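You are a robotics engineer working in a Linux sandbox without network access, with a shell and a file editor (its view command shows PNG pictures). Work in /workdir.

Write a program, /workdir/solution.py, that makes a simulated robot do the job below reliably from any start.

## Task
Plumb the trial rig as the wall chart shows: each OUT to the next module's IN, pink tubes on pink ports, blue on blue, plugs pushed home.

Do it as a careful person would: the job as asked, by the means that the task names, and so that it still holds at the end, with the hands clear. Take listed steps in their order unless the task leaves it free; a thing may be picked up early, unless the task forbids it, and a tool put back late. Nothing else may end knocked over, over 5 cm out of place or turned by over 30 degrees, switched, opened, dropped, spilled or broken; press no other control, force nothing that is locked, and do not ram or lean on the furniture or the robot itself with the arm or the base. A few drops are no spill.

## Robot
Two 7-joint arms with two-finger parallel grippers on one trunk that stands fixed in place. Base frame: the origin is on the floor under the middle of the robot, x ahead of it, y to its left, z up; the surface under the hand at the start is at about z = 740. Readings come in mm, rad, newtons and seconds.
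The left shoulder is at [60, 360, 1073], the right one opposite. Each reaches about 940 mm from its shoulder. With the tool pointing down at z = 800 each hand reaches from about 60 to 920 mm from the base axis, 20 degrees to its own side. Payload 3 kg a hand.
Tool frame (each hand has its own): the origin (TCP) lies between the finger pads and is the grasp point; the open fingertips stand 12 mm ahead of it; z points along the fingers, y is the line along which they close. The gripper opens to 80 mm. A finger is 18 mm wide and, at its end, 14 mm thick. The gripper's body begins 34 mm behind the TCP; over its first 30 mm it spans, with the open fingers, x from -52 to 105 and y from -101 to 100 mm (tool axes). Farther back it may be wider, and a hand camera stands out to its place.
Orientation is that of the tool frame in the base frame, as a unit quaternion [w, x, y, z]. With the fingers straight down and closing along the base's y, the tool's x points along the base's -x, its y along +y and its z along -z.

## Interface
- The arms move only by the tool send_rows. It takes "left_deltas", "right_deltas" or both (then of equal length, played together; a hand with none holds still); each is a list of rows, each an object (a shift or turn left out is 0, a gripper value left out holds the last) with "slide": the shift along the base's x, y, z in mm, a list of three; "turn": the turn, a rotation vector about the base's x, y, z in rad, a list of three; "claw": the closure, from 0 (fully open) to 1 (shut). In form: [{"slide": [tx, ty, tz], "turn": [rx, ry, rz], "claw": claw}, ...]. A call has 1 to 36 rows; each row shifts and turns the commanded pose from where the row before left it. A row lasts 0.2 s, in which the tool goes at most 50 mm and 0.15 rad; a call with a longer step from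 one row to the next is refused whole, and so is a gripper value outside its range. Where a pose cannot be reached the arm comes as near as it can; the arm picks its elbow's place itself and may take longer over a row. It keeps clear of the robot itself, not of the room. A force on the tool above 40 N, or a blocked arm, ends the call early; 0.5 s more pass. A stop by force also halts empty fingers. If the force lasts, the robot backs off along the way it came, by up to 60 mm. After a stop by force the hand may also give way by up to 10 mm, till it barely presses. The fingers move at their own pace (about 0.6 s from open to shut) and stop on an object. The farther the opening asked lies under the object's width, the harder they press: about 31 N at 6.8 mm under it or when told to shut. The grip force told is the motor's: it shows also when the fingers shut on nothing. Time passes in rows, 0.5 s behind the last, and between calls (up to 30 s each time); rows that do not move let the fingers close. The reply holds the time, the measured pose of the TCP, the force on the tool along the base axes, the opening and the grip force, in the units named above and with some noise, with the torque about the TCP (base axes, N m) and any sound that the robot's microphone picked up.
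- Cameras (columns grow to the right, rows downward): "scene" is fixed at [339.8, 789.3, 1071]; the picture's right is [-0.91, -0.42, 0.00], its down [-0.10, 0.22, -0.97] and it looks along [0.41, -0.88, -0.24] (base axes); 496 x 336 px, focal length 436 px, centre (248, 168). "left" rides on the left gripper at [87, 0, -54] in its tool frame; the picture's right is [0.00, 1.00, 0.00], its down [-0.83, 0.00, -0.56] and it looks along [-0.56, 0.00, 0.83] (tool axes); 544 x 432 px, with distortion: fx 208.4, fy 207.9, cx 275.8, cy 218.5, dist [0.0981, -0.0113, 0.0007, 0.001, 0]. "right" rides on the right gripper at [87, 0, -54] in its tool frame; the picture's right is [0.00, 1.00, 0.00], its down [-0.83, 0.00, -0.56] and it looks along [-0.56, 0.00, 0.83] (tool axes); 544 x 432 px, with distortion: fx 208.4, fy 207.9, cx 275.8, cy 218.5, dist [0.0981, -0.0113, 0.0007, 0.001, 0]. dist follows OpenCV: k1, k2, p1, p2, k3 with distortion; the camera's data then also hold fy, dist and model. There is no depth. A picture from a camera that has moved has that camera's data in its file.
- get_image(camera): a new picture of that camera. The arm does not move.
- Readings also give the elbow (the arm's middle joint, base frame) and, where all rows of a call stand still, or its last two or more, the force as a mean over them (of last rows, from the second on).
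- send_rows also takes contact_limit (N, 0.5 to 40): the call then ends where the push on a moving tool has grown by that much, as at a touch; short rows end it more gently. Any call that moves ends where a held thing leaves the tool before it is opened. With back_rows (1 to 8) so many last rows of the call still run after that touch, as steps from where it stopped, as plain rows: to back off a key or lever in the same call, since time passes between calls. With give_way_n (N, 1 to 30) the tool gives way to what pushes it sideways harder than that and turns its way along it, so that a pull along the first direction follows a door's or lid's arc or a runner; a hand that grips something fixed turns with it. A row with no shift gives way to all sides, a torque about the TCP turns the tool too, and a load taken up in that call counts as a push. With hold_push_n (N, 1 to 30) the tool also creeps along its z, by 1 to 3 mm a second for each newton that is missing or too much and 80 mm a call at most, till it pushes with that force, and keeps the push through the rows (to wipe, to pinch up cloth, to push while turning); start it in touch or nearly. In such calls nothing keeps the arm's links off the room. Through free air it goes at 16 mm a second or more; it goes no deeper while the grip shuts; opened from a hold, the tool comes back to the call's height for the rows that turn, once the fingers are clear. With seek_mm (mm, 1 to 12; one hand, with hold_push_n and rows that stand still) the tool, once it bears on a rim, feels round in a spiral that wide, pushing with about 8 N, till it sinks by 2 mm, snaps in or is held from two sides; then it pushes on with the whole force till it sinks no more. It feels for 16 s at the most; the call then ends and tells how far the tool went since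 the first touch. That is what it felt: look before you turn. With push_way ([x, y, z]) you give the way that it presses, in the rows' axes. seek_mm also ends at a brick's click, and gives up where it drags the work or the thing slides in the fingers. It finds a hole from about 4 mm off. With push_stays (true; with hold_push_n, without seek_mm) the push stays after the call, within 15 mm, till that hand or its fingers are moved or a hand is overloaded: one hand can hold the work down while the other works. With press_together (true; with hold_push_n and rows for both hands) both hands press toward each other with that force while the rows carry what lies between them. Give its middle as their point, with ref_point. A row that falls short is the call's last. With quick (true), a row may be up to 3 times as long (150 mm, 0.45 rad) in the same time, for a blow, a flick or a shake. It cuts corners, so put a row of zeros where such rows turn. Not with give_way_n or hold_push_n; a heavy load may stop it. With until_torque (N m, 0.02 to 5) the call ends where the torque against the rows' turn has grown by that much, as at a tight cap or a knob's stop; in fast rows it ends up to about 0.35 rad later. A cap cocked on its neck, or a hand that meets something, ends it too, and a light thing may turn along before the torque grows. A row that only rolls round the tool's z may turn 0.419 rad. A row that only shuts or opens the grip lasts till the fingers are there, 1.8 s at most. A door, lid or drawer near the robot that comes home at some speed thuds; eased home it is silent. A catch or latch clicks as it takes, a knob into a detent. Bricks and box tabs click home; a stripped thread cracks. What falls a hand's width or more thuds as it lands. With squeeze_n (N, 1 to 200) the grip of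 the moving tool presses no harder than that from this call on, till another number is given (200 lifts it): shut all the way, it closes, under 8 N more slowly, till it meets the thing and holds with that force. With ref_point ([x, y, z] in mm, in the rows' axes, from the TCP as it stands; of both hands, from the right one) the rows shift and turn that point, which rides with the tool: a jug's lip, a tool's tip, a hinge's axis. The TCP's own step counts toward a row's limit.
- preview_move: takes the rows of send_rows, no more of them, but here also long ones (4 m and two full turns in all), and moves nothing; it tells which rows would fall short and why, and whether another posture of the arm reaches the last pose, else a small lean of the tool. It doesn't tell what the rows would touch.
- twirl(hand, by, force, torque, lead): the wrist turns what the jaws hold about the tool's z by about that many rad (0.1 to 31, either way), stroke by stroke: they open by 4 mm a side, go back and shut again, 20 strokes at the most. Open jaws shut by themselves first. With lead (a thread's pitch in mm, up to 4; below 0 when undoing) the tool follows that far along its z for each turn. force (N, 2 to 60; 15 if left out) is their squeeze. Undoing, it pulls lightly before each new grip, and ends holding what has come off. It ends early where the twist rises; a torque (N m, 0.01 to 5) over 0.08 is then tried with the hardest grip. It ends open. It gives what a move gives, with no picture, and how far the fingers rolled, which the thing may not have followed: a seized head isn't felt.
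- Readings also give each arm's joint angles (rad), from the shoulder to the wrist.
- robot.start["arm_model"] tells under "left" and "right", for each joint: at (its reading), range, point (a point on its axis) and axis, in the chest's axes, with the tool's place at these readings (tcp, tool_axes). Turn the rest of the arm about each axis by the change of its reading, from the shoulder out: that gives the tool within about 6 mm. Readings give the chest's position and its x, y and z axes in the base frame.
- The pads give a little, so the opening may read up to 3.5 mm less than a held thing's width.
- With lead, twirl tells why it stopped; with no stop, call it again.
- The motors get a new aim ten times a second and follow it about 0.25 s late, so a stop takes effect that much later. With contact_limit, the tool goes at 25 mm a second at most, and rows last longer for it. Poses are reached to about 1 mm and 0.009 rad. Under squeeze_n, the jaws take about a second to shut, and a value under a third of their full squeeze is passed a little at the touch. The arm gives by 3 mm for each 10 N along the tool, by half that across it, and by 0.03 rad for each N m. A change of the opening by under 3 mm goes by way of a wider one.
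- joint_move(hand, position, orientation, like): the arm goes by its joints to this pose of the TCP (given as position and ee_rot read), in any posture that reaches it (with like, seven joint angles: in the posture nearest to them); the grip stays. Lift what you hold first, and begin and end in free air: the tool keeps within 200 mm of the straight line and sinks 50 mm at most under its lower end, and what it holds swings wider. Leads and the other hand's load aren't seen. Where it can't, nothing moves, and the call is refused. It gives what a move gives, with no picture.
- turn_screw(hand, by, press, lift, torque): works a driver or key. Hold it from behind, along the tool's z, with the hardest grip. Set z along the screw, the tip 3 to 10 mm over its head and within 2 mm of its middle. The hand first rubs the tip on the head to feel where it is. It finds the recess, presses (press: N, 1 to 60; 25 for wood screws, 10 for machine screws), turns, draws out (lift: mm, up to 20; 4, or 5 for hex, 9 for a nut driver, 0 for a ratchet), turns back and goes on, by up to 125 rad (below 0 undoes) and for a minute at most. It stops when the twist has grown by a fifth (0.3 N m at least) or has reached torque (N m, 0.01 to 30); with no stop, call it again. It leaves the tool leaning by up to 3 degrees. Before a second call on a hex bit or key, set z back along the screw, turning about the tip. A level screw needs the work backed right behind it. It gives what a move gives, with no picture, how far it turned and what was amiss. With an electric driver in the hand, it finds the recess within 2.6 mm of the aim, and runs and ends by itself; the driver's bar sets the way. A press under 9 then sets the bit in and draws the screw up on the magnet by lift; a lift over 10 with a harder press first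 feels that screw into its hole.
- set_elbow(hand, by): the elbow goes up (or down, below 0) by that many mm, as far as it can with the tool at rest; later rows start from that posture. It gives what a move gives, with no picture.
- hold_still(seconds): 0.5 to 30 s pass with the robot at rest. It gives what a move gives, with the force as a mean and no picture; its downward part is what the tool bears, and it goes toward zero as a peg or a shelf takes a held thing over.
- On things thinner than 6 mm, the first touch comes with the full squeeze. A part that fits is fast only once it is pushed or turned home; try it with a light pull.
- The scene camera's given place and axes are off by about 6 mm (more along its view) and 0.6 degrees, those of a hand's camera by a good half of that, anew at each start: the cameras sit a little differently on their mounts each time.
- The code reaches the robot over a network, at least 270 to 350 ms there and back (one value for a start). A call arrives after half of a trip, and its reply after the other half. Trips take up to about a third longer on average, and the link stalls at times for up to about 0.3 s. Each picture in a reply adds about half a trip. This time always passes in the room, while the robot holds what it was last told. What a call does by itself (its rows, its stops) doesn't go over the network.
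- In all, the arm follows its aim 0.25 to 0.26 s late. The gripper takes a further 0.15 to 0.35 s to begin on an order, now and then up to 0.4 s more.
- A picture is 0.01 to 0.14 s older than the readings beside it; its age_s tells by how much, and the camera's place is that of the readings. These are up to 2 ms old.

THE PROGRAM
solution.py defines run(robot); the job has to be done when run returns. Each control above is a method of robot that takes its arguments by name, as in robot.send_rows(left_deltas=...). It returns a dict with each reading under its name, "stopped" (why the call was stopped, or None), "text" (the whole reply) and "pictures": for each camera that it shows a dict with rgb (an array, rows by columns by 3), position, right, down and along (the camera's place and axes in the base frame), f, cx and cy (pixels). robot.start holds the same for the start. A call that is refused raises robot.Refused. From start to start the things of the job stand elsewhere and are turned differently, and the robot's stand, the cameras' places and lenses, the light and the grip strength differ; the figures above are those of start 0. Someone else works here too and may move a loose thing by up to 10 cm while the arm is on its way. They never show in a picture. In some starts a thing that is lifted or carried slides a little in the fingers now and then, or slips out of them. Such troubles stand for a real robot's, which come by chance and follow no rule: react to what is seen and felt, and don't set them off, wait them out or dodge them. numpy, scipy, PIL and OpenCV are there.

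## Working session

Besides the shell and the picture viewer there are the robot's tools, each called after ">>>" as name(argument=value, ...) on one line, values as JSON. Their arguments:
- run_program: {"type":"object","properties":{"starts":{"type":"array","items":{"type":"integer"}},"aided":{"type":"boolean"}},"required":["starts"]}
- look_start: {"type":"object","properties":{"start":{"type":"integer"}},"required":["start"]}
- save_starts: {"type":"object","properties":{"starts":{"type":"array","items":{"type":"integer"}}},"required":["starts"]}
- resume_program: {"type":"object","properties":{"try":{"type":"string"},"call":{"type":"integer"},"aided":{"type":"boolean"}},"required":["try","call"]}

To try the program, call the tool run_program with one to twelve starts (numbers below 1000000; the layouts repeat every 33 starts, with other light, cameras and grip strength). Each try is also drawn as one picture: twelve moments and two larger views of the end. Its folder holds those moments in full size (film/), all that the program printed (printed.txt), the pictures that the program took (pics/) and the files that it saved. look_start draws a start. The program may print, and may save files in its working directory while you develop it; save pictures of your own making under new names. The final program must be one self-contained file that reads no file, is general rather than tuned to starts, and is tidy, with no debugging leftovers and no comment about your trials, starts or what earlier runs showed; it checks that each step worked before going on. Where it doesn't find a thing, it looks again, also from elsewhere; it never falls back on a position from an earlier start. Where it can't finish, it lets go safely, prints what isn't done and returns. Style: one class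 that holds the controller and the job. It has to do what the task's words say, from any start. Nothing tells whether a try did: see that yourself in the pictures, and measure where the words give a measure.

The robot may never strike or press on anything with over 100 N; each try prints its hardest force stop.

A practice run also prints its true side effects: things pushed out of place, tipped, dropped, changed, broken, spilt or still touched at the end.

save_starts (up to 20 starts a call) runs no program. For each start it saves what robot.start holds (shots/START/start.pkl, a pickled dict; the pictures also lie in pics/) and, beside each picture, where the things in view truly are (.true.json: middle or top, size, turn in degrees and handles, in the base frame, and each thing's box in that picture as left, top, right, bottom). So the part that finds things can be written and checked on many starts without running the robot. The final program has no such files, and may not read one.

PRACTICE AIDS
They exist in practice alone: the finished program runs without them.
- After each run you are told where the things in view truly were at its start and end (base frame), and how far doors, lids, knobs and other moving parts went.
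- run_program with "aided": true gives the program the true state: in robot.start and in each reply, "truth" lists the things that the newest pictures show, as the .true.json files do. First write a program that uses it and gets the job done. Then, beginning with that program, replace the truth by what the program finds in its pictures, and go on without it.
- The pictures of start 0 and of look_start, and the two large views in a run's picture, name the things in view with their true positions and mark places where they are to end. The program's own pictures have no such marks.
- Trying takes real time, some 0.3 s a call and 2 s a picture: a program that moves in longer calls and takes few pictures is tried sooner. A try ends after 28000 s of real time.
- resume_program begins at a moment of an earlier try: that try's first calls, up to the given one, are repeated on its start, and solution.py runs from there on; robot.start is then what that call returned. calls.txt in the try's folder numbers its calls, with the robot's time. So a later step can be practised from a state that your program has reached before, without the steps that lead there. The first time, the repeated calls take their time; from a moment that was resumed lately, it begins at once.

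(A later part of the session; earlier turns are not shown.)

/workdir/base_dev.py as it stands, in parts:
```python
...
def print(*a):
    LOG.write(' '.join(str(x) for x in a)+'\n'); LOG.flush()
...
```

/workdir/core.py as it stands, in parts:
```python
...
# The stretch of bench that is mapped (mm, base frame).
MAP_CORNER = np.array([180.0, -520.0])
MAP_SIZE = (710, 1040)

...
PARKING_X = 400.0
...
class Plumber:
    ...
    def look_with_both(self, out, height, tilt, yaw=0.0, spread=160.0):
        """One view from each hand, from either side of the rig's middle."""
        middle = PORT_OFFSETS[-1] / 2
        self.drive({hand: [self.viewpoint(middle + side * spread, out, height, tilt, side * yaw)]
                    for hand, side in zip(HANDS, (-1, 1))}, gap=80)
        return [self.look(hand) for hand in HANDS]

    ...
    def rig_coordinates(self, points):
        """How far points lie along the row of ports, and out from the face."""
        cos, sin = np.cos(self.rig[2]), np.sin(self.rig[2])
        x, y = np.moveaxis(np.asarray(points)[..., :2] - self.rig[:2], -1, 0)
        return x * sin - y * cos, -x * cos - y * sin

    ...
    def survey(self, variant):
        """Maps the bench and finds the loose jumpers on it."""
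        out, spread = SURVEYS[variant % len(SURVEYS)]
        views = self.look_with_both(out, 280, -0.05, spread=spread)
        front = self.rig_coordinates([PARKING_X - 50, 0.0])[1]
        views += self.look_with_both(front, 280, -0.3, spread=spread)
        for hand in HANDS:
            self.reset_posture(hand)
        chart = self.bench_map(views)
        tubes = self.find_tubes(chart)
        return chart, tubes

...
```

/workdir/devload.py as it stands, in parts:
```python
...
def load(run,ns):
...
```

View /workdir/view/a.png

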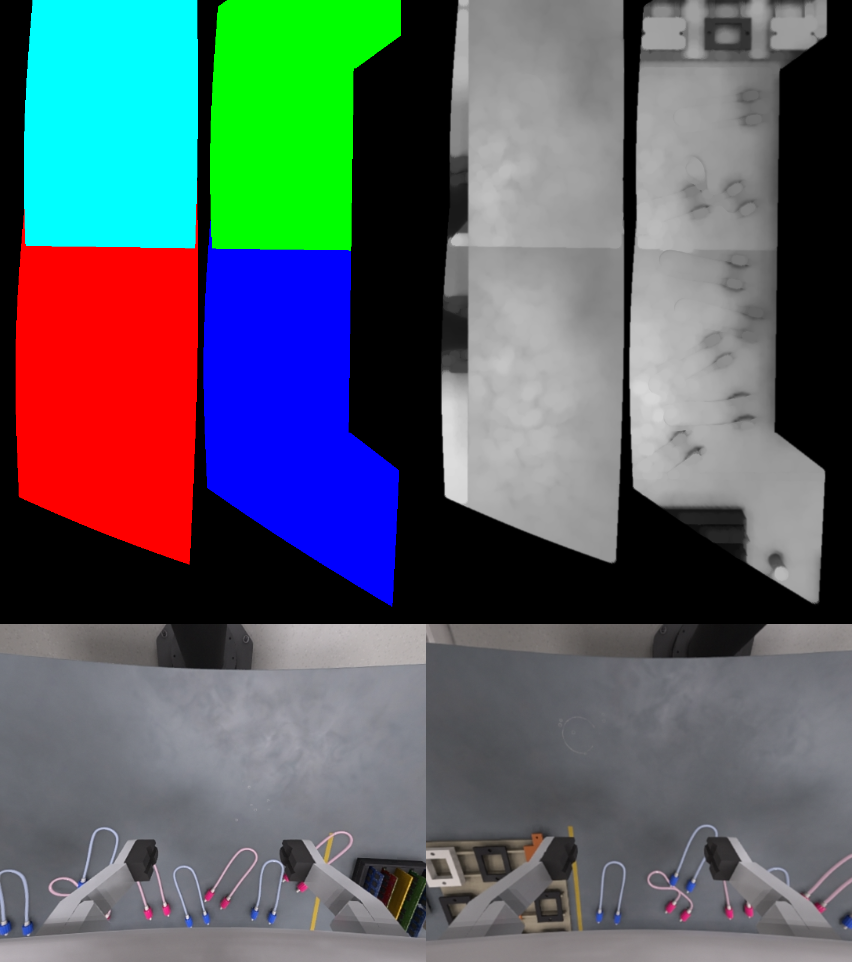

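```bash
cd /workdir && grep -n -A12 "def survey" src_v3/f_job.py; grep -n "SURVEYS\|PARKING_X =\|MAP_" src_v3/a_head.py; python3 - <<'E'
import pickle
r=pickle.load(open('rigs.pkl','rb'))
print(type(r)); 
try:
    for k in r: print(k,r[k])
except Exception as e: print(r)
E
```

```text
30:    def survey(self, variant):
31-        """Maps the bench and finds the loose jumpers on it."""
32-        out, spread = SURVEYS[variant % len(SURVEYS)]
33-        views = self.look_with_both(out, 280, -0.05, spread=spread)
34-        views += self.look_with_both(out + 230, 280, -0.1, spread=spread)
35-        for hand in HANDS:
36-            self.reset_posture(hand)
37-        chart = self.bench_map(views)
38-        tubes = self.find_tubes(chart)
39-        log('  survey', [(t['colour'][0], len(t['plugs']), *np.round(self.rig_coordinates(t['path'].mean(0))).astype(int).tolist()) for t in tubes])
40-        return chart, tubes
41-
42-    def landing(self, first):
39:MAP_CORNER = np.array([270.0, -520.0])
40:MAP_SIZE = (620, 1040)
57:PARKING_X = 400.0
59:SURVEYS = ((185, 165), (150, 260), (220, 215))
<class 'dict'>
0 (array([ 7.92309651e+02,  2.59579308e+02, -4.80282120e-02]), np.float64(740.7555149410389), {'left': array([-4.10552003e-01, -7.02335288e-01,  5.29236981e+00,  1.69834429e-03,
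        2.03647954e-03,  1.99682975e-03]), 'right': array([ 0.41026078, -1.95779361, -1.12466768,  0.00387496,  0.00198392,
       -0.00503392])})
11 (array([ 8.04781486e+02,  3.10006874e+02, -1.61930147e-01]), np.float64(740.4536606205241), {'left': array([ 6.44883047e-01, -1.34280364e+00, -4.34082199e+00,  6.69599766e-04,
       -2.91191880e-03, -1.05842420e-03]), 'right': array([-6.45969013e-01, -2.55577489e-01,  7.22300517e+00,  4.32301941e-04,
       -4.26850948e-03,  4.25935308e-03])})
14 (array([7.65367073e+02, 1.89476647e+02, 9.04987612e-02]), np.float64(740.1104225840636), {'left': array([ 2.07170029e+00,  6.52514367e-01, -2.63410824e+00, -1.87434952e-03,
        3.03886379e-03,  3.37937703e-03]), 'right': array([-2.07200456e+00, -1.04340622e+00,  3.23649187e+00,  4.06608609e-03,
        2.50175477e-03,  2.45996133e-03])})
18 (array([7.21323364e+02, 1.90416375e+02, 1.64848625e-01]), np.float64(740.0374972334262), {'left': array([-9.16481257e-01, -7.32492335e-01, -3.38765624e+00,  7.75499668e-04,
        5.35034896e-04,  7.33601374e-04]), 'right': array([ 9.18404089e-01,  6.01015333e-01,  3.59764567e+00, -7.43821051e-04,
       -2.22023909e-03,  4.85260201e-03])})
29 (array([7.64119764e+02, 1.73359360e+02, 1.42304236e-02]), np.float64(739.1781398127226), {'left': array([ 6.08297388e-02,  1.30035433e+00,  1.97996098e+00, -2.03275925e-03,
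       -2.54872972e-04, -6.12737146e-03]), 'right': array([-6.42118181e-02,  1.57549028e+00, -6.77118133e+00, -3.30573613e-03,
       -2.94418344e-03, -1.34177240e-03])})
30 (array([ 7.89146497e+02,  3.21757145e+02, -1.15049844e-01]), np.float64(740.3968689436931), {'left': array([ 2.90162296e+00, -2.71360038e-01, -3.62466341e-01,  8.22220543e-04,
       -2.42488692e-03,  2.82284109e-03]), 'right': array([-2.90700094e+00, -1.12591638e+00,  2.44056820e+00,  2.63037220e-03,
       -2.95056923e-03, -4.43302536e-03])})
1 (array([7.77319635e+02, 2.42370757e+02, 1.89303436e-02]), np.float64(739.1264308907756), {'left': array([ 2.04434330e-01,  1.82283647e+00, -4.61859507e+00, -3.33597361e-03,
        3.13188906e-03,  4.80391486e-03]), 'right': array([-2.07475986e-01,  1.23323883e+00, -5.40420882e-02, -2.30800015e-03,
       -5.39506288e-04, -7.11684941e-04])})
2 (array([7.36401175e+02, 2.28466412e+02, 4.91454594e-02]), np.float64(740.0047353276423), {'left': array([ 1.28393871e+00, -1.17898417e+00, -1.32732166e+00,  1.94663965e-03,
       -2.89269181e-03,  5.85072629e-04]), 'right': array([-1.2831725 ,  1.16067729,  1.35432854, -0.00186767, -0.00413424,
       -0.00165092])})
3 (array([7.19585384e+02, 2.25478338e+02, 2.27556197e-01]), np.float64(740.5258847046313), {'left': array([-1.64551282e+00, -6.96886362e-02,  3.64254400e+00, -7.41337807e-05,
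       -9.88245575e-04, -2.97753651e-03]), 'right': array([ 1.64369465e+00, -1.78423808e+00, -8.35203721e-01,  1.17603611e-03,
       -2.81904466e-03, -5.02967976e-03])})
4 (array([7.72129945e+02, 3.13607545e+02, 3.13081763e-02]), np.float64(740.7399409084302), {'left': array([ 1.48501414e-01, -7.98035370e-02,  1.51729498e+00,  7.73765258e-04,
        1.31486410e-03, -3.58610224e-03]), 'right': array([-1.42204061e-01, -2.52982335e+00,  2.31729634e+00,  4.15856191e-03,
       -5.97265825e-04,  2.05772249e-03])})
5 (array([ 8.17756745e+02,  2.34531903e+02, -1.31362107e-01]), np.float64(740.0043344550866), {'left': array([ 3.79537086e-01,  7.22886352e-01,  9.35972572e-01, -1.36137081e-03,
        2.53507078e-03, -2.22289510e-04]), 'right': array([-0.38065706, -0.73693766, -0.91469972,  0.00147217, -0.0021974 ,
       -0.00203086])})
6 (array([7.55789408e+02, 2.02622182e+02, 1.24801919e-01]), np.float64(740.7058229685745), {'left': array([ 2.06762252, -1.95779109,  1.31510211,  0.00254861, -0.00543283,
       -0.00211526]), 'right': array([-2.06991347e+00, -5.21758416e-01,  2.34099253e+00,  1.96795064e-03,
       -4.33362681e-03, -2.26690471e-03])})
7 (array([ 7.87592942e+02,  2.57140109e+02, -1.13770000e-02]), np.float64(740.3628935994545), {'left': array([-1.05045213e+00, -1.08329298e+00, -6.17439423e+00,  2.19173324e-04,
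       -6.28921928e-03,  5.61465190e-03]), 'right': array([ 1.04968543e+00, -1.96788758e-01,  8.78544592e+00,  1.22078948e-03,
       -2.06456552e-04,  2.18465745e-03])})
8 (array([ 7.68603129e+02,  3.46396490e+02, -2.40909387e-02]), np.float64(739.6467796611294), {'left': array([ 2.56634494e+00, -1.37845708e-01,  2.96492973e-01,  4.06531341e-04,
        2.47454468e-03, -1.55229476e-03]), 'right': array([-2.56678548e+00,  1.38507573e+00, -2.13932483e+00, -2.31380958e-03,
       -3.57415448e-03, -2.81274912e-04])})
9 (array([7.38399961e+02, 2.48689278e+02, 7.44175670e-02]), np.float64(740.0208003680203), {'left': array([ 1.99734034e+00,  8.38929277e-01, -4.32461888e+00, -1.96848149e-03,
       -1.71728643e-03,  1.26107573e-03]), 'right': array([-1.99665332e+00, -9.13960056e-01,  4.44662311e+00,  2.95917208e-03,
        2.52630059e-03,  3.50622686e-03])})
10 (array([ 7.47456122e+02,  2.40470345e+02, -1.03814236e-02]), np.float64(740.0013825113051), {'left': array([ 5.57009149e-01, -1.56345120e+00, -3.01761030e+00,  1.97889145e-03,
       -9.17955091e-04, -4.84450468e-04]), 'right': array([-5.55785190e-01,  1.55829227e+00,  3.02562700e+00, -2.78059143e-03,
       -8.16809403e-03, -4.77330439e-04])})
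12 (array([7.22663024e+02, 2.06448345e+02, 2.06850122e-01]), np.float64(739.5732951793568), {'left': array([-1.22560641e-18,  1.42336504e-18, -7.80991031e-19,  1.90414023e-20,
        4.57209848e-22,  1.45455080e-21]), 'right': array([-1.19815357e-04,  1.50008144e+00, -2.22591028e+00, -3.82431712e-03,
        1.84258705e-03,  1.24737499e-03])})
13 (array([ 8.40828638e+02,  2.31038188e+02, -2.15732033e-01]), np.float64(740.2615449651832), {'left': array([-1.69926076e+00, -4.64647709e-01,  1.43858631e+00,  5.78444972e-05,
        6.02090161e-03,  6.16083822e-04]), 'right': array([ 1.70066941e+00, -4.54721805e-01, -8.33309956e-02,  6.64034281e-04,
        9.84111249e-04,  3.24792445e-03])})
15 (array([7.56269430e+02, 1.82825903e+02, 1.67936084e-01]), np.float64(740.5650917602954), {'left': array([-1.84882928e+00,  1.22151352e-01,  1.34787271e+00,  9.96499887e-04,
       -2.05611553e-03,  3.71980503e-03]), 'right': array([ 1.84902344e+00, -2.11811444e+00,  1.57558840e+00,  3.91156955e-03,
        5.81110427e-03, -1.37112131e-03])})
16 (array([7.24128035e+02, 2.20357880e+02, 7.17712116e-02]), np.float64(740.2287104918433), {'left': array([-5.35523001e-02, -4.02962691e-01,  5.22498865e+00,  1.64331649e-03,
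        6.96530654e-04,  3.56668721e-03]), 'right': array([ 5.19846672e-02, -4.01578284e-01, -3.87725193e+00, -3.85245502e-04,
       -1.27117258e-03, -9.91463152e-03])})
17 (array([7.42869716e+02, 3.98309931e+02, 8.75454511e-02]), np.float64(739.641071198432), {'left': array([ 3.50449628e+00,  1.16937952e+00,  5.13934567e+00, -1.18317504e-03,
        5.04193833e-03,  5.01620681e-04]), 'right': array([-3.50321635e+00,  9.61598993e-02, -7.50689695e+00,  8.27399769e-04,
        2.15570164e-03, -6.94955452e-03])})
19 (array([ 7.95785011e+02,  1.91250320e+02, -1.24372888e-01]), np.float64(739.7038857541916), {'left': array([ 4.80506169e-01, -5.29260523e-01, -2.51744605e+00,  4.98738417e-04,
       -3.22596599e-03,  1.63182159e-04]), 'right': array([-4.78167825e-01,  1.57545207e+00,  9.54262435e-01, -3.20374184e-03,
        4.68038675e-04,  1.72422254e-03])})
20 (array([ 7.84235296e+02,  1.59161251e+02, -4.35337931e-02]), np.float64(740.0090058985471), {'left': array([ 1.15222201e+00, -9.54522044e-01,  2.85638328e+00,  2.08320192e-03,
        1.04297588e-03, -1.85075995e-03]), 'right': array([-1.15395683e+00,  9.23751012e-01, -2.80823983e+00, -2.55234836e-03,
       -1.39030872e-03,  4.22563892e-05])})
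21 (array([7.36800174e+02, 1.93514719e+02, 1.17533242e-01]), np.float64(740.6260373446079), {'left': array([ 9.26878687e-01, -8.91164918e-02,  7.71675907e+00,  2.96983226e-03,
        1.32580817e-03, -3.40628732e-03]), 'right': array([-9.22647784e-01, -2.12488098e+00, -3.75900803e+00,  3.34437647e-03,
        2.48303730e-03, -2.46650536e-03])})
22 (array([7.22944734e+02, 2.17593711e+02, 1.05357520e-01]), np.float64(740.3172904735078), {'left': array([ 1.28228562e+00, -5.88650520e-01, -1.07230932e+00,  4.23444260e-04,
       -2.71154127e-03, -3.22379473e-04]), 'right': array([-1.28326190e+00, -5.26727852e-01,  2.75349388e+00,  1.57371692e-03,
        1.06944042e-03,  1.34961408e-03])})
23 (array([7.16100473e+02, 2.24249151e+02, 7.13604809e-03]), np.float64(740.3835735366051), {'left': array([-3.25587613e-02,  1.91131926e+00,  1.80708809e+00, -3.12079930e-03,
        1.47070826e-03,  2.39372768e-03]), 'right': array([ 3.16867240e-02, -3.31635107e+00,  1.85672096e-01,  4.65971632e-03,
        2.82212290e-03, -5.10911301e-03])})
24 (array([7.67152300e+02, 2.42265050e+02, 7.64411874e-02]), np.float64(740.2102127387715), {'left': array([ 1.48336972e+00,  5.53853736e-01,  1.27234609e+00, -5.95480091e-04,
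        2.67184221e-03, -1.80998435e-03]), 'right': array([-1.48478229, -1.29763282, -0.18438098,  0.00306433,  0.00317356,
        0.00193446])})
25 (array([ 8.23813333e+02,  2.30526184e+02, -1.14261733e-01]), np.float64(740.2751933060365), {'left': array([ 1.30122860e+00, -6.63424874e-01,  7.45671814e-01,  2.08238282e-03,
        3.57833201e-04, -9.26874632e-04]), 'right': array([-1.30362341e+00, -3.03559264e-01,  6.77342135e-01,  1.50980384e-04,
        1.06904928e-03,  1.55347419e-03])})
26 (array([7.75758281e+02, 2.99664223e+02, 2.99365460e-02]), np.float64(740.3886643730428), {'left': array([-3.50842191e-01,  1.03030470e+00,  3.03178743e+00, -1.26396506e-03,
        8.82817641e-04, -7.69224945e-03]), 'right': array([ 3.49796373e-01, -2.42483014e+00, -9.69178368e-01,  4.38881153e-03,
       -4.63869066e-04,  1.18199196e-03])})
27 (array([7.87093445e+02, 3.06089644e+02, 6.82629491e-03]), np.float64(740.623806520629), {'left': array([ 2.26790274e+00, -9.37070038e-01,  3.74021581e+00,  1.66302784e-03,
        2.59013363e-03,  4.06095196e-04]), 'right': array([-2.26922059e+00, -1.25014104e+00, -4.21850542e-01,  2.10097378e-03,
       -2.78651234e-04, -1.89349895e-03])})
28 (array([ 8.22572123e+02,  1.86432054e+02, -1.04698383e-01]), np.float64(741.0747979696343), {'left': array([-4.17065179e-01, -1.53158148e+00,  4.16024535e+00,  4.96132322e-03,
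        7.56199927e-04,  1.11894584e-03]), 'right': array([ 4.24076261e-01, -2.22182582e+00,  1.46382831e+00,  5.57209771e-03,
       -1.26290952e-03, -3.45925692e-03])})
31 (array([ 7.87385008e+02,  2.06585073e+02, -6.39081876e-02]), np.float64(740.9747809408234), {'left': array([-7.13586566e-01, -2.23967148e+00,  4.37142239e+00,  5.94713802e-03,
       -3.63568881e-03, -2.97826219e-03]), 'right': array([ 0.70969022, -1.16605199,  0.77857819,  0.00323182, -0.00370573,
       -0.00356937])})
32 (array([7.57737134e+02, 2.18730343e+02, 1.59907110e-01]), np.float64(739.4755793401171), {'left': array([ 3.58318877e-01, -1.01613845e-01,  6.02314820e-02, -8.85482594e-05,
       -1.87281611e-03,  2.47450731e-04]), 'right': array([-3.59501393e-01,  1.95604577e+00, -2.80749275e+00, -4.47051990e-03,
        2.82786160e-03,  4.08410427e-04])})
```

```bash
cd /workdir && python3 - <<'E'
import re
p='src/f_job.py';s=open(p).read()
s=s.replace("""        front = self.rig_coordinates([PARKING_X - 50, 0.0])[1]
        views += self.look_with_both(front, 280, -0.3, spread=spread)
""","""        views += self.look_with_both(out + 230, 280, -0.2, spread=spread)
""")
open(p,'w').write(s)
p='src/a_head.py';s=open(p).read()
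s=s.replace("MAP_CORNER = np.array([180.0, -520.0])\nMAP_SIZE = (710, 1040)","MAP_CORNER = np.array([220.0, -520.0])\nMAP_SIZE = (670, 1040)")
s=s.replace("SURVEYS = ((185, 165), (150, 260), (220, 215))","SURVEYS = ((185, 165), (150, 260), (235, 215))")
open(p,'w').write(s)
E
python3 build.py dev_hooks.py dev_run.py && awk 'length>120' core.py; python3 -m pyflakes core.py 2>/dev/null
```

```text
(no output)
```

>>> run_program(starts=[21,22,29,30,31,14,25,8,1,27,13,3], aided=true)

```text
start 21: the program ran to its end; ended at 1020 s after 487 calls; force stops 1, the hardest at 40 N; side effects: none; picture: runs/022_start21/film.png
truly, at the start (base frame, mm): pink jumper tube middle [622.0, 295.0, 743.0]; pink luer plug middle [703.0, 271.0, 746.0], turned -129.0 degrees; pink luer plug middle [678.0, 241.0, 746.0], turned -129.0 degrees; blue jumper tube middle [606.0, 128.0, 745.0]; blue luer plug middle [681.0, 162.0, 746.0], turned -79.0 degrees; blue luer plug middle [687.0, 124.0, 747.0], turned -79.0 degrees; pink jumper tube middle [593.0, 80.0, 744.0]; pink luer plug middle [674.0, 81.0, 746.0], turned -103.0 degrees; pink luer plug middle [667.0, 45.0, 746.0], turned -101.0 degrees; blue jumper tube middle [586.0, -18.0, 743.0]; blue luer plug middle [665.0, 1.0, 746.0], turned -90.0 degrees; blue luer plug middle [665.0, -38.0, 746.0], turned -90.0 degrees; pink jumper tube middle [582.0, -75.0, 743.0]; pink luer plug middle [663.0, -82.0, 746.0], turned -109.0 degrees; pink luer plug middle [651.0, -119.0, 746.0], turned -109.0 degrees; blue jumper tube middle [556.0, -136.0, 743.0]
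truly, at the end (base frame, mm): pink jumper tube middle [660.0, 136.0, 772.0]; pink luer plug middle [731.0, 191.0, 785.0], turned -83.0 degrees; pink luer plug middle [740.0, 113.0, 785.0], turned -84.0 degrees; blue jumper tube middle [710.0, -299.0, 775.0]; blue luer plug middle [791.0, -328.0, 785.0], turned -84.0 degrees; pink jumper tube middle [697.0, -167.0, 775.0]; pink luer plug middle [765.0, -103.0, 785.0], turned -83.0 degrees; pink luer plug middle [778.0, -215.0, 785.0], turned -83.0 degrees; blue jumper tube middle [662.0, 109.0, 773.0]; blue luer plug middle [735.0, 156.0, 785.0], turned -83.0 degrees; blue luer plug middle [744.0, 79.0, 785.0], turned -84.0 degrees; pink jumper tube middle [680.0, -38.0, 774.0]; pink luer plug middle [752.0, 9.0, 785.0], turned -83.0 degrees; pink luer plug middle [761.0, -68.0, 785.0], turned -83.0 degrees; blue jumper tube middle [676.0, -3.0, 773.0]; blue luer plug middle [748.0, 44.0, 785.0], turned -83.0 degrees
Ports 9 and 12: the jumper slipped in the fingers.
All plugs are home.

start 22: the program ran to its end; ended at 982 s after 467 calls; force stops 0; side effects: none; picture: runs/022_start22/film.png
truly, at the start (base frame, mm): pink jumper tube middle [669.0, 346.0, 743.0]; pink luer plug middle [751.0, 332.0, 746.0], turned -117.0 degrees; pink luer plug middle [733.0, 297.0, 746.0], turned -117.0 degrees; blue jumper tube middle [541.0, 193.0, 743.0]; blue luer plug middle [620.0, 214.0, 746.0], turned -88.0 degrees; blue luer plug middle [621.0, 175.0, 746.0], turned -88.0 degrees; pink jumper tube middle [603.0, 108.0, 743.0]; pink luer plug middle [680.0, 134.0, 746.0], turned -85.0 degrees; pink luer plug middle [683.0, 95.0, 746.0], turned -85.0 degrees; blue jumper tube middle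 [597.0, 27.0, 743.0]; blue luer plug middle [672.0, 58.0, 746.0], turned -81.0 degrees; blue luer plug middle [678.0, 20.0, 746.0], turned -81.0 degrees; pink jumper tube middle [550.0, -46.0, 743.0]; pink luer plug middle [627.0, -17.0, 746.0], turned -83.0 degrees; pink luer plug middle [631.0, -55.0, 746.0], turned -83.0 degrees; blue jumper tube middle [570.0, -129.0, 743.0]
truly, at the end (base frame, mm): pink jumper tube middle [679.0, -140.0, 775.0]; pink luer plug middle [747.0, -74.0, 785.0], turned -84.0 degrees; pink luer plug middle [760.0, -187.0, 785.0], turned -84.0 degrees; blue jumper tube middle [676.0, -138.0, 771.0]; blue luer plug middle [751.0, -109.0, 785.0], turned -84.0 degrees; blue luer plug middle [756.0, -152.0, 785.0], turned -84.0 degrees; pink jumper tube middle [643.0, 173.0, 774.0]; pink luer plug middle [715.0, 220.0, 785.0], turned -83.0 degrees; pink luer plug middle [724.0, 142.0, 785.0], turned -84.0 degrees; blue jumper tube middle [646.0, 138.0, 774.0]; blue luer plug middle [719.0, 185.0, 785.0], turned -83.0 degrees; blue luer plug middle [727.0, 108.0, 785.0], turned -84.0 degrees; pink jumper tube middle [695.0, -304.0, 773.0]; pink luer plug middle [776.0, -334.0, 785.0], turned -84.0 degrees; blue jumper tube middle [659.0, 26.0, 773.0]; blue luer plug middle [731.0, 73.0, 785.0], turned -83.0 degrees
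Ports 9 and 12: the plug is not where it was seen.
All plugs are home.

start 29: the program ran to its end; ended at 1046 s after 490 calls; force stops 0; side effects: none; picture: runs/022_start29/film.png
truly, at the start (base frame, mm): pink jumper tube middle [552.0, 269.0, 743.0]; pink luer plug middle [627.0, 237.0, 746.0], turned -127.0 degrees; pink luer plug middle [603.0, 206.0, 746.0], turned -127.0 degrees; blue jumper tube middle [628.0, 173.0, 743.0]; blue luer plug middle [711.0, 182.0, 746.0], turned -103.0 degrees; blue luer plug middle [702.0, 144.0, 746.0], turned -103.0 degrees; pink jumper tube middle [597.0, 102.0, 743.0]; pink luer plug middle [676.0, 79.0, 746.0], turned -120.0 degrees; pink luer plug middle [656.0, 46.0, 746.0], turned -120.0 degrees; blue jumper tube middle [644.0, 1.0, 743.0]; blue luer plug middle [716.0, 39.0, 746.0], turned -76.0 degrees; blue luer plug middle [726.0, 1.0, 746.0], turned -76.0 degrees; pink jumper tube middle [618.0, -81.0, 743.0]; pink luer plug middle [692.0, -46.0, 746.0], turned -78.0 degrees; pink luer plug middle [700.0, -84.0, 746.0], turned -78.0 degrees; blue jumper tube middle [556.0, -161.0, 743.0]
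truly, at the end (base frame, mm): pink jumper tube middle [680.0, -47.0, 774.0]; pink luer plug middle [757.0, -7.0, 785.0], turned -89.0 degrees; pink luer plug middle [758.0, -85.0, 785.0], turned -90.0 degrees; blue jumper tube middle [680.0, -16.0, 773.0]; blue luer plug middle [757.0, 28.0, 785.0], turned -89.0 degrees; blue luer plug middle [757.0, -50.0, 785.0], turned -90.0 degrees; pink jumper tube middle [678.0, 137.0, 773.0]; pink luer plug middle [755.0, 176.0, 785.0], turned -89.0 degrees; pink luer plug middle [756.0, 98.0, 785.0], turned -90.0 degrees; blue jumper tube middle [678.0, 101.0, 774.0]; blue luer plug middle [755.0, 140.0, 785.0], turned -89.0 degrees; blue luer plug middle [756.0, 63.0, 785.0], turned -90.0 degrees; pink jumper tube middle [685.0, -177.0, 774.0]; pink luer plug middle [758.0, -120.0, 785.0], turned -89.0 degrees; pink luer plug middle [760.0, -233.0, 785.0], turned -90.0 degrees; blue jumper tube middle [681.0, -177.0, 775.0]
All plugs are home.

start 30: the program ran to its end; ended at 1183 s after 574 calls; force stops 0; side effects: none; picture: runs/022_start30/film.png
truly, at the start (base frame, mm): pink jumper tube middle [602.0, 308.0, 743.0]; pink luer plug middle [675.0, 345.0, 746.0], turned -77.0 degrees; pink luer plug middle [683.0, 307.0, 746.0], turned -77.0 degrees; blue jumper tube middle [508.0, 167.0, 744.0]; blue luer plug middle [586.0, 193.0, 746.0], turned -85.0 degrees; blue luer plug middle [589.0, 154.0, 747.0], turned -85.0 degrees; pink jumper tube middle [586.0, 156.0, 743.0]; pink luer plug middle [664.0, 175.0, 746.0], turned -107.0 degrees; pink luer plug middle [653.0, 137.0, 746.0], turned -107.0 degrees; blue jumper tube middle [569.0, 68.0, 745.0]; blue luer plug middle [644.0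, 98.0, 746.0], turned -84.0 degrees; blue luer plug middle [651.0, 63.0, 747.0], turned -80.0 degrees; pink jumper tube middle [576.0, 33.0, 743.0]; pink luer plug middle [657.0, 21.0, 746.0], turned -113.0 degrees; pink luer plug middle [642.0, -15.0, 746.0], turned -113.0 degrees; blue jumper tube middle [600.0, -69.0, 743.0]
truly, at the end (base frame, mm): pink jumper tube middle [696.0, 294.0, 773.0]; pink luer plug middle [777.0, 323.0, 785.0], turned -96.0 degrees; pink luer plug middle [769.0, 246.0, 785.0], turned -97.0 degrees; blue jumper tube middle [692.0, 259.0, 774.0]; blue luer plug middle [773.0, 288.0, 785.0], turned -96.0 degrees; blue luer plug middle [765.0, 211.0, 785.0], turned -97.0 degrees; pink jumper tube middle [647.0, -200.0, 774.0]; pink luer plug middle [724.0, -153.0, 785.0], turned -96.0 degrees; pink luer plug middle [715.0, -230.0, 785.0], turned -97.0 degrees; blue jumper tube middle [680.0, 147.0, 773.0]; blue luer plug middle [761.0, 176.0, 785.0], turned -96.0 degrees; blue luer plug middle [752.0, 99.0, 785.0], turned -97.0 degrees; pink jumper tube middle [676.0, 112.0, 774.0]; pink luer plug middle [757.0, 141.0, 785.0], turned -96.0 degrees; pink luer plug middle [748.0, 64.0, 785.0], turned -97.0 degrees; blue jumper tube middle [661.0, -18.0, 772.0]
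Ports 16 and 14: the jumper's other plug lies badly.
Ports 16 and 14: the jumper's other plug lies badly.
Ports 16 and 14: the jumper's other plug lies badly.
Ports 16 and 14: the jumper's other plug lies badly.
All plugs are home.

start 31: the program ran to its end; ended at 1027 s after 471 calls; force stops 0; side effects: none; picture: runs/022_start31/film.png
truly, at the start (base frame, mm): pink jumper tube middle [706.0, 272.0, 743.0]; pink luer plug middle [784.0, 296.0, 746.0], turned -87.0 degrees; pink luer plug middle [786.0, 257.0, 746.0], turned -87.0 degrees; blue jumper tube middle [533.0, 117.0, 743.0]; blue luer plug middle [614.0, 130.0, 746.0], turned -95.0 degrees; blue luer plug middle [611.0, 91.0, 746.0], turned -95.0 degrees; pink jumper tube middle [631.0, 88.0, 743.0]; pink luer plug middle [709.0, 113.0, 746.0], turned -86.0 degrees; pink luer plug middle [712.0, 74.0, 746.0], turned -86.0 degrees; blue jumper tube middle [610.0, 13.0, 743.0]; blue luer plug middle [691.0, 5.0, 746.0], turned -109.0 degrees; blue luer plug middle [678.0, -32.0, 746.0], turned -109.0 degrees; pink jumper tube middle [619.0, -89.0, 743.0]; pink luer plug middle [700.0, -78.0, 746.0], turned -96.0 degrees; pink luer plug middle [696.0, -117.0, 746.0], turned -96.0 degrees; blue jumper tube middle [545.0, -170.0, 743.0]
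truly, at the end (base frame, mm): pink jumper tube middle [703.0, 174.0, 773.0]; pink luer plug middle [782.0, 207.0, 785.0], turned -93.0 degrees; pink luer plug middle [777.0, 130.0, 785.0], turned -94.0 degrees; blue jumper tube middle [693.0, 27.0, 773.0]; blue luer plug middle [773.0, 59.0, 785.0], turned -94.0 degrees; blue luer plug middle [768.0, -18.0, 785.0], turned -94.0 degrees; pink jumper tube middle [672.0, -305.0, 774.0]; pink luer plug middle [746.0, -349.0, 785.0], turned -94.0 degrees; blue jumper tube middle [700.0, 139.0, 774.0]; blue luer plug middle [780.0, 172.0, 785.0], turned -93.0 degrees; blue luer plug middle [775.0, 94.0, 785.0], turned -94.0 degrees; pink jumper tube middle [691.0, -9.0, 774.0]; pink luer plug middle [770.0, 25.0, 785.0], turned -94.0 degrees; pink luer plug middle [765.0, -53.0, 785.0], turned -94.0 degrees; blue jumper tube middle [682.0, -139.0, 771.0]; blue luer plug middle [761.0, -123.0, 785.0], turned -94.0 degrees
All plugs are home.

start 14: the program ran to its end; ended at 1109 s after 511 calls; force stops 0; side effects: none; picture: runs/022_start14/film.png
truly, at the start (base frame, mm): pink jumper tube middle [614.0, 238.0, 743.0]; pink luer plug middle [682.0, 284.0, 746.0], turned -70.0 degrees; pink luer plug middle [695.0, 248.0, 746.0], turned -70.0 degrees; blue jumper tube middle [609.0, 173.0, 743.0]; blue luer plug middle [684.0, 206.0, 746.0], turned -80.0 degrees; blue luer plug middle [690.0, 168.0, 746.0], turned -80.0 degrees; pink jumper tube middle [638.0, 21.0, 743.0]; pink luer plug middle [703.0, 71.0, 746.0], turned -67.0 degrees; pink luer plug middle [719.0, 35.0, 746.0], turned -67.0 degrees; blue jumper tube middle [560.0, -47.0, 743.0]; blue luer plug middle [626.0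, 2.0, 746.0], turned -67.0 degrees; blue luer plug middle [641.0, -34.0, 746.0], turned -67.0 degrees; pink jumper tube middle [644.0, -16.0, 749.0]; pink luer plug middle [725.0, -6.0, 746.0], turned -103.0 degrees; pink luer plug middle [716.0, -44.0, 746.0], turned -103.0 degrees; blue jumper tube middle [619.0, -143.0, 743.0]
truly, at the end (base frame, mm): pink jumper tube middle [714.0, -164.0, 774.0]; pink luer plug middle [782.0, -102.0, 785.0], turned -85.0 degrees; blue jumper tube middle [710.0, -165.0, 775.0]; blue luer plug middle [786.0, -137.0, 785.0], turned -85.0 degrees; blue luer plug middle [790.0, -179.0, 785.0], turned -85.0 degrees; pink jumper tube middle [699.0, -34.0, 774.0]; pink luer plug middle [772.0, 11.0, 785.0], turned -84.0 degrees; pink luer plug middle [779.0, -67.0, 785.0], turned -85.0 degrees; blue jumper tube middle [684.0, 113.0, 776.0]; blue luer plug middle [758.0, 158.0, 785.0], turned -84.0 degrees; blue luer plug middle [765.0, 80.0, 785.0], turned -85.0 degrees; pink jumper tube middle [683.0, 141.0, 776.0]; pink luer plug middle [755.0, 193.0, 785.0], turned -84.0 degrees; pink luer plug middle [762.0, 115.0, 785.0], turned -85.0 degrees; blue jumper tube middle [695.0, 0.0, 773.0]; blue luer plug middle [769.0, 45.0, 785.0], turned -84.0 degrees
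All plugs are home.

start 25: the program ran to its end; ended at 1046 s after 490 calls; force stops 0; side effects: none; picture: runs/022_start25/film.png
truly, at the start (base frame, mm): pink jumper tube middle [608.0, 280.0, 743.0]; pink luer plug middle [690.0, 276.0, 746.0], turned -107.0 degrees; pink luer plug middle [678.0, 239.0, 746.0], turned -107.0 degrees; blue jumper tube middle [614.0, 109.0, 743.0]; blue luer plug middle [678.0, 149.0, 746.0], turned -58.0 degrees; blue luer plug middle [698.0, 116.0, 746.0], turned -58.0 degrees; pink jumper tube middle [558.0, 65.0, 744.0]; pink luer plug middle [640.0, 71.0, 746.0], turned -99.0 degrees; pink luer plug middle [633.0, 33.0, 747.0], turned -100.0 degrees; blue jumper tube middle [626.0, 32.0, 743.0]; blue luer plug middle [696.0, 74.0, 746.0], turned -73.0 degrees; blue luer plug middle [708.0, 37.0, 746.0], turned -73.0 degrees; pink jumper tube middle [558.0, -134.0, 743.0]; pink luer plug middle [628.0, -92.0, 746.0], turned -73.0 degrees; pink luer plug middle [639.0, -129.0, 746.0], turned -73.0 degrees; blue jumper tube middle [621.0, -161.0, 743.0]
truly, at the end (base frame, mm): pink jumper tube middle [733.0, 198.0, 776.0]; pink luer plug middle [815.0, 233.0, 785.0], turned -96.0 degrees; pink luer plug middle [806.0, 156.0, 785.0], turned -97.0 degrees; blue jumper tube middle [734.0, 185.0, 775.0]; blue luer plug middle [811.0, 198.0, 785.0], turned -96.0 degrees; blue luer plug middle [802.0, 121.0, 785.0], turned -98.0 degrees; pink jumper tube middle [713.0, 22.0, 774.0]; pink luer plug middle [794.0, 51.0, 785.0], turned -96.0 degrees; pink luer plug middle [785.0, -26.0, 785.0], turned -97.0 degrees; blue jumper tube middle [717.0, 57.0, 773.0]; blue luer plug middle [798.0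, 86.0, 785.0], turned -96.0 degrees; blue luer plug middle [789.0, 9.0, 785.0], turned -97.0 degrees; pink jumper tube middle [701.0, -108.0, 772.0]; pink luer plug middle [781.0, -61.0, 785.0], turned -96.0 degrees; pink luer plug middle [768.0, -173.0, 785.0], turned -97.0 degrees; blue jumper tube middle [696.0, -116.0, 775.0]
All plugs are home.

start 8: the program ran to its end; ended at 925 s after 431 calls; force stops 2, the hardest at 40 N; side effects: none; picture: runs/022_start8/film.png
truly, at the start (base frame, mm): pink jumper tube middle [635.0, 295.0, 743.0]; pink luer plug middle [703.0, 339.0, 746.0], turned -71.0 degrees; pink luer plug middle [716.0, 302.0, 746.0], turned -71.0 degrees; blue jumper tube middle [529.0, 207.0, 745.0]; blue luer plug middle [607.0, 231.0, 746.0], turned -87.0 degrees; blue luer plug middle [610.0, 192.0, 749.0], turned -86.0 degrees; pink jumper tube middle [590.0, 189.0, 743.0]; pink luer plug middle [672.0, 192.0, 746.0], turned -102.0 degrees; pink luer plug middle [664.0, 154.0, 746.0], turned -102.0 degrees; blue jumper tube middle [606.0, 53.0, 743.0]; blue luer plug middle [675.0, 97.0, 746.0], turned -71.0 degrees; blue luer plug middle [688.0, 60.0, 746.0], turned -71.0 degrees; pink jumper tube middle [566.0, -2.0, 743.0]; pink luer plug middle [646.0, 22.0, 746.0], turned -84.0 degrees; pink luer plug middle [643.0, -21.0, 746.0], turned -88.0 degrees; blue jumper tube middle [625.0, -50.0, 743.0]
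truly, at the end (base frame, mm): pink jumper tube middle [676.0, -5.0, 776.0]; pink luer plug middle [752.0, 49.0, 785.0], turned -91.0 degrees; pink luer plug middle [749.0, -64.0, 785.0], turned -92.0 degrees; blue jumper tube middle [670.0, -136.0, 774.0]; blue luer plug middle [748.0, -99.0, 785.0], turned -91.0 degrees; blue luer plug middle [746.0, -177.0, 785.0], turned -92.0 degrees; pink jumper tube middle [682.0, 302.0, 776.0]; pink luer plug middle [760.0, 345.0, 785.0], turned -91.0 degrees; pink luer plug middle [758.0, 267.0, 785.0], turned -91.0 degrees; blue jumper tube middle [678.0, 161.0, 773.0]; blue luer plug middle [756.0, 197.0, 785.0], turned -91.0 degrees; blue luer plug middle [754.0, 119.0, 785.0], turned -92.0 degrees; pink jumper tube middle [677.0, 126.0, 774.0]; pink luer plug middle [755.0, 162.0, 785.0], turned -91.0 degrees; pink luer plug middle [753.0, 84.0, 785.0], turned -92.0 degrees; blue jumper tube middle [673.0, -4.0, 772.0]
All plugs are home.

start 1: the program ran to its end; ended at 1138 s after 530 calls; force stops 0; side effects: none; picture: runs/022_start1/film.png
truly, at the start (base frame, mm): pink jumper tube middle [762.0, 346.0, 743.0]; pink luer plug middle [843.0, 338.0, 746.0], turned -109.0 degrees; pink luer plug middle [830.0, 301.0, 746.0], turned -109.0 degrees; blue jumper tube middle [576.0, 114.0, 744.0]; blue luer plug middle [652.0, 143.0, 746.0], turned -84.0 degrees; blue luer plug middle [657.0, 106.0, 747.0], turned -82.0 degrees; pink jumper tube middle [656.0, 158.0, 745.0]; pink luer plug middle [737.0, 152.0, 746.0], turned -111.0 degrees; pink luer plug middle [724.0, 116.0, 746.0], turned -111.0 degrees; blue jumper tube middle [654.0, 71.0, 743.0]; blue luer plug middle [735.0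, 58.0, 746.0], turned -113.0 degrees; blue luer plug middle [720.0, 22.0, 746.0], turned -113.0 degrees; pink jumper tube middle [651.0, -45.0, 743.0]; pink luer plug middle [732.0, -33.0, 746.0], turned -95.0 degrees; pink luer plug middle [729.0, -71.0, 746.0], turned -95.0 degrees; blue jumper tube middle [644.0, -128.0, 743.0]
truly, at the end (base frame, mm): pink jumper tube middle [691.0, 204.0, 773.0]; pink luer plug middle [768.0, 244.0, 785.0], turned -88.0 degrees; pink luer plug middle [769.0, 167.0, 785.0], turned -89.0 degrees; blue jumper tube middle [695.0, 57.0, 773.0]; blue luer plug middle [771.0, 97.0, 785.0], turned -88.0 degrees; blue luer plug middle [772.0, 19.0, 785.0], turned -89.0 degrees; pink jumper tube middle [702.0, -278.0, 775.0]; pink luer plug middle [778.0, -234.0, 785.0], turned -88.0 degrees; pink luer plug middle [780.0, -312.0, 785.0], turned -89.0 degrees; blue jumper tube middle [692.0, 169.0, 774.0]; blue luer plug middle [768.0, 209.0, 785.0], turned -88.0 degrees; blue luer plug middle [770.0, 132.0, 785.0], turned -89.0 degrees; pink jumper tube middle [695.0, 22.0, 774.0]; pink luer plug middle [772.0, 61.0, 785.0], turned -88.0 degrees; pink luer plug middle [773.0, -16.0, 785.0], turned -89.0 degrees; blue jumper tube middle [697.0, -109.0, 772.0]
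All plugs are home.

start 27: the program ran to its end; ended at 6244 s after 3027 calls; force stops 7, the hardest at 40 N; side effects: none; picture: runs/022_start27/film.png
truly, at the start (base frame, mm): pink jumper tube middle [653.0, 325.0, 743.0]; pink luer plug middle [729.0, 355.0, 746.0], turned -82.0 degrees; pink luer plug middle [735.0, 316.0, 746.0], turned -82.0 degrees; blue jumper tube middle [555.0, 174.0, 743.0]; blue luer plug middle [635.0, 190.0, 746.0], turned -93.0 degrees; blue luer plug middle [633.0, 152.0, 746.0], turned -92.0 degrees; pink jumper tube middle [673.0, 156.0, 743.0]; pink luer plug middle [747.0, 187.0, 746.0], turned -74.0 degrees; pink luer plug middle [757.0, 150.0, 746.0], turned -74.0 degrees; blue jumper tube middle [612.0, 116.0, 743.0]; blue luer plug middle [693.0, 92.0, 746.0], turned -129.0 degrees; blue luer plug middle [668.0, 62.0, 746.0], turned -129.0 degrees; pink jumper tube middle [642.0, 15.0, 743.0]; pink luer plug middle [721.0, 33.0, 746.0], turned -91.0 degrees; pink luer plug middle [721.0, -6.0, 746.0], turned -91.0 degrees; blue jumper tube middle [626.0, -45.0, 743.0]
truly, at the end (base frame, mm): pink jumper tube middle [705.0, 268.0, 773.0]; pink luer plug middle [782.0, 307.0, 785.0], turned -89.0 degrees; pink luer plug middle [783.0, 229.0, 785.0], turned -90.0 degrees; blue jumper tube middle [705.0, -45.0, 775.0]; blue luer plug middle [784.0, -24.0, 785.0], turned -90.0 degrees; blue luer plug middle [784.0, -67.0, 785.0], turned -90.0 degrees; pink jumper tube middle [393.0, -7.0, 743.0]; pink luer plug middle [465.0, 24.0, 746.0], turned -74.0 degrees; pink luer plug middle [475.0, 0.0, 746.0], turned -65.0 degrees; blue jumper tube middle [381.0, 112.0, 747.0]; blue luer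 plug middle [467.0, 104.0, 747.0], turned 106.0 degrees; blue luer plug middle [450.0, 121.0, 747.0], turned 89.0 degrees; pink jumper tube middle [706.0, 86.0, 774.0]; pink luer plug middle [783.0, 124.0, 785.0], turned -90.0 degrees; pink luer plug middle [783.0, 46.0, 785.0], turned -90.0 degrees; blue jumper tube middle [705.0, 234.0, 774.0]
Ports 10 and 11: the fingers came down on something.
Ports 15 and 13: the tube is no longer where it was.
Ports 15 and 13: the tube is no longer where it was.
Ports 15 and 13: the fingers came down on something.
Ports 15 and 13: the bench could not be cleared.
Ports 15 and 13: the bench could not be cleared.
Ports 15 and 13: the bench could not be cleared.
Ports 15 and 13: the bench could not be cleared.
Ports 15 and 13: the bench could not be cleared.
Ports 15 and 13: the bench could not be cleared.
Not done: no plug is home in ports 9, 12, 13, 15.

start 13: the program ran to its end; ended at 981 s after 470 calls; force stops 0; side effects: none; picture: runs/022_start13/film.png
truly, at the start (base frame, mm): pink jumper tube middle [502.0, 197.0, 743.0]; pink luer plug middle [580.0, 222.0, 746.0], turned -86.0 degrees; pink luer plug middle [583.0, 183.0, 746.0], turned -86.0 degrees; blue jumper tube middle [544.0, 118.0, 743.0]; blue luer plug middle [624.0, 132.0, 746.0], turned -94.0 degrees; blue luer plug middle [622.0, 93.0, 746.0], turned -94.0 degrees; pink jumper tube middle [597.0, 51.0, 743.0]; pink luer plug middle [676.0, 74.0, 746.0], turned -87.0 degrees; pink luer plug middle [678.0, 35.0, 746.0], turned -87.0 degrees; blue jumper tube middle [565.0, -40.0, 745.0]; blue luer plug middle [636.0, -1.0, 746.0], turned -75.0 degrees; blue luer plug middle [646.0, -31.0, 746.0], turned -70.0 degrees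; pink jumper tube middle [579.0, -83.0, 744.0]; pink luer plug middle [658.0, -52.0, 746.0], turned -81.0 degrees; pink luer plug middle [658.0, -97.0, 746.0], turned -85.0 degrees; blue jumper tube middle [580.0, -135.0, 745.0]
truly, at the end (base frame, mm): pink jumper tube middle [748.0, 213.0, 773.0]; pink luer plug middle [831.0, 234.0, 785.0], turned -102.0 degrees; pink luer plug middle [814.0, 158.0, 785.0], turned -103.0 degrees; blue jumper tube middle [740.0, 179.0, 773.0]; blue luer plug middle [824.0, 199.0, 785.0], turned -102.0 degrees; blue luer plug middle [807.0, 123.0, 785.0], turned -103.0 degrees; pink jumper tube middle [683.0, -94.0, 774.0]; pink luer plug middle [768.0, -55.0, 785.0], turned -102.0 degrees; pink luer plug middle [743.0, -166.0, 785.0], turned -103.0 degrees; blue jumper tube middle [716.0, 69.0, 773.0]; blue luer plug middle [799.0, 89.0, 785.0], turned -102.0 degrees; blue luer plug middle [783.0, 13.0, 785.0], turned -103.0 degrees; pink jumper tube middle [708.0, 34.0, 774.0]; pink luer plug middle [792.0, 55.0, 785.0], turned -102.0 degrees; pink luer plug middle [775.0, -21.0, 785.0], turned -103.0 degrees; blue jumper tube middle [679.0, -93.0, 775.0]
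All plugs are home.

start 3: the program ran to its end; ended at 933 s after 430 calls; force stops 0; side effects: none; picture: runs/022_start3/film.png
truly, at the start (base frame, mm): pink jumper tube middle [516.0, 203.0, 743.0]; pink luer plug middle [597.0, 213.0, 746.0], turned -97.0 degrees; pink luer plug middle [592.0, 175.0, 746.0], turned -97.0 degrees; blue jumper tube middle [596.0, 92.0, 743.0]; blue luer plug middle [657.0, 147.0, 746.0], turned -62.0 degrees; blue luer plug middle [675.0, 112.0, 746.0], turned -62.0 degrees; pink jumper tube middle [541.0, 23.0, 743.0]; pink luer plug middle [613.0, 62.0, 746.0], turned -75.0 degrees; pink luer plug middle [623.0, 24.0, 746.0], turned -75.0 degrees; blue jumper tube middle [599.0, -26.0, 743.0]; blue luer plug middle [678.0, -6.0, 746.0], turned -90.0 degrees; blue luer plug middle [679.0, -45.0, 746.0], turned -90.0 degrees; pink jumper tube middle [575.0, -116.0, 743.0]; pink luer plug middle [652.0, -90.0, 746.0], turned -85.0 degrees; pink luer plug middle [656.0, -129.0, 746.0], turned -85.0 degrees; blue jumper tube middle [591.0, -196.0, 743.0]
truly, at the end (base frame, mm): pink jumper tube middle [687.0, -10.0, 774.0]; pink luer plug middle [753.0, 45.0, 785.0], turned -77.0 degrees; pink luer plug middle [771.0, -31.0, 785.0], turned -77.0 degrees; blue jumper tube middle [679.0, 24.0, 773.0]; blue luer plug middle [745.0, 79.0, 785.0], turned -76.0 degrees; blue luer plug middle [763.0, 3.0, 785.0], turned -77.0 degrees; pink jumper tube middle [646.0, 169.0, 773.0]; pink luer plug middle [713.0, 223.0, 785.0], turned -76.0 degrees; pink luer plug middle [730.0, 147.0, 785.0], turned -77.0 degrees; blue jumper tube middle [653.0, 135.0, 773.0]; blue luer plug middle [720.0, 189.0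, 785.0], turned -77.0 degrees; blue luer plug middle [738.0, 113.0, 785.0], turned -78.0 degrees; pink jumper tube middle [753.0, -300.0, 773.0]; pink luer plug middle [819.0, -244.0, 785.0], turned -77.0 degrees; pink luer plug middle [837.0, -320.0, 785.0], turned -77.0 degrees; blue jumper tube middle [715.0, -137.0, 772.0]
All plugs are home.
```

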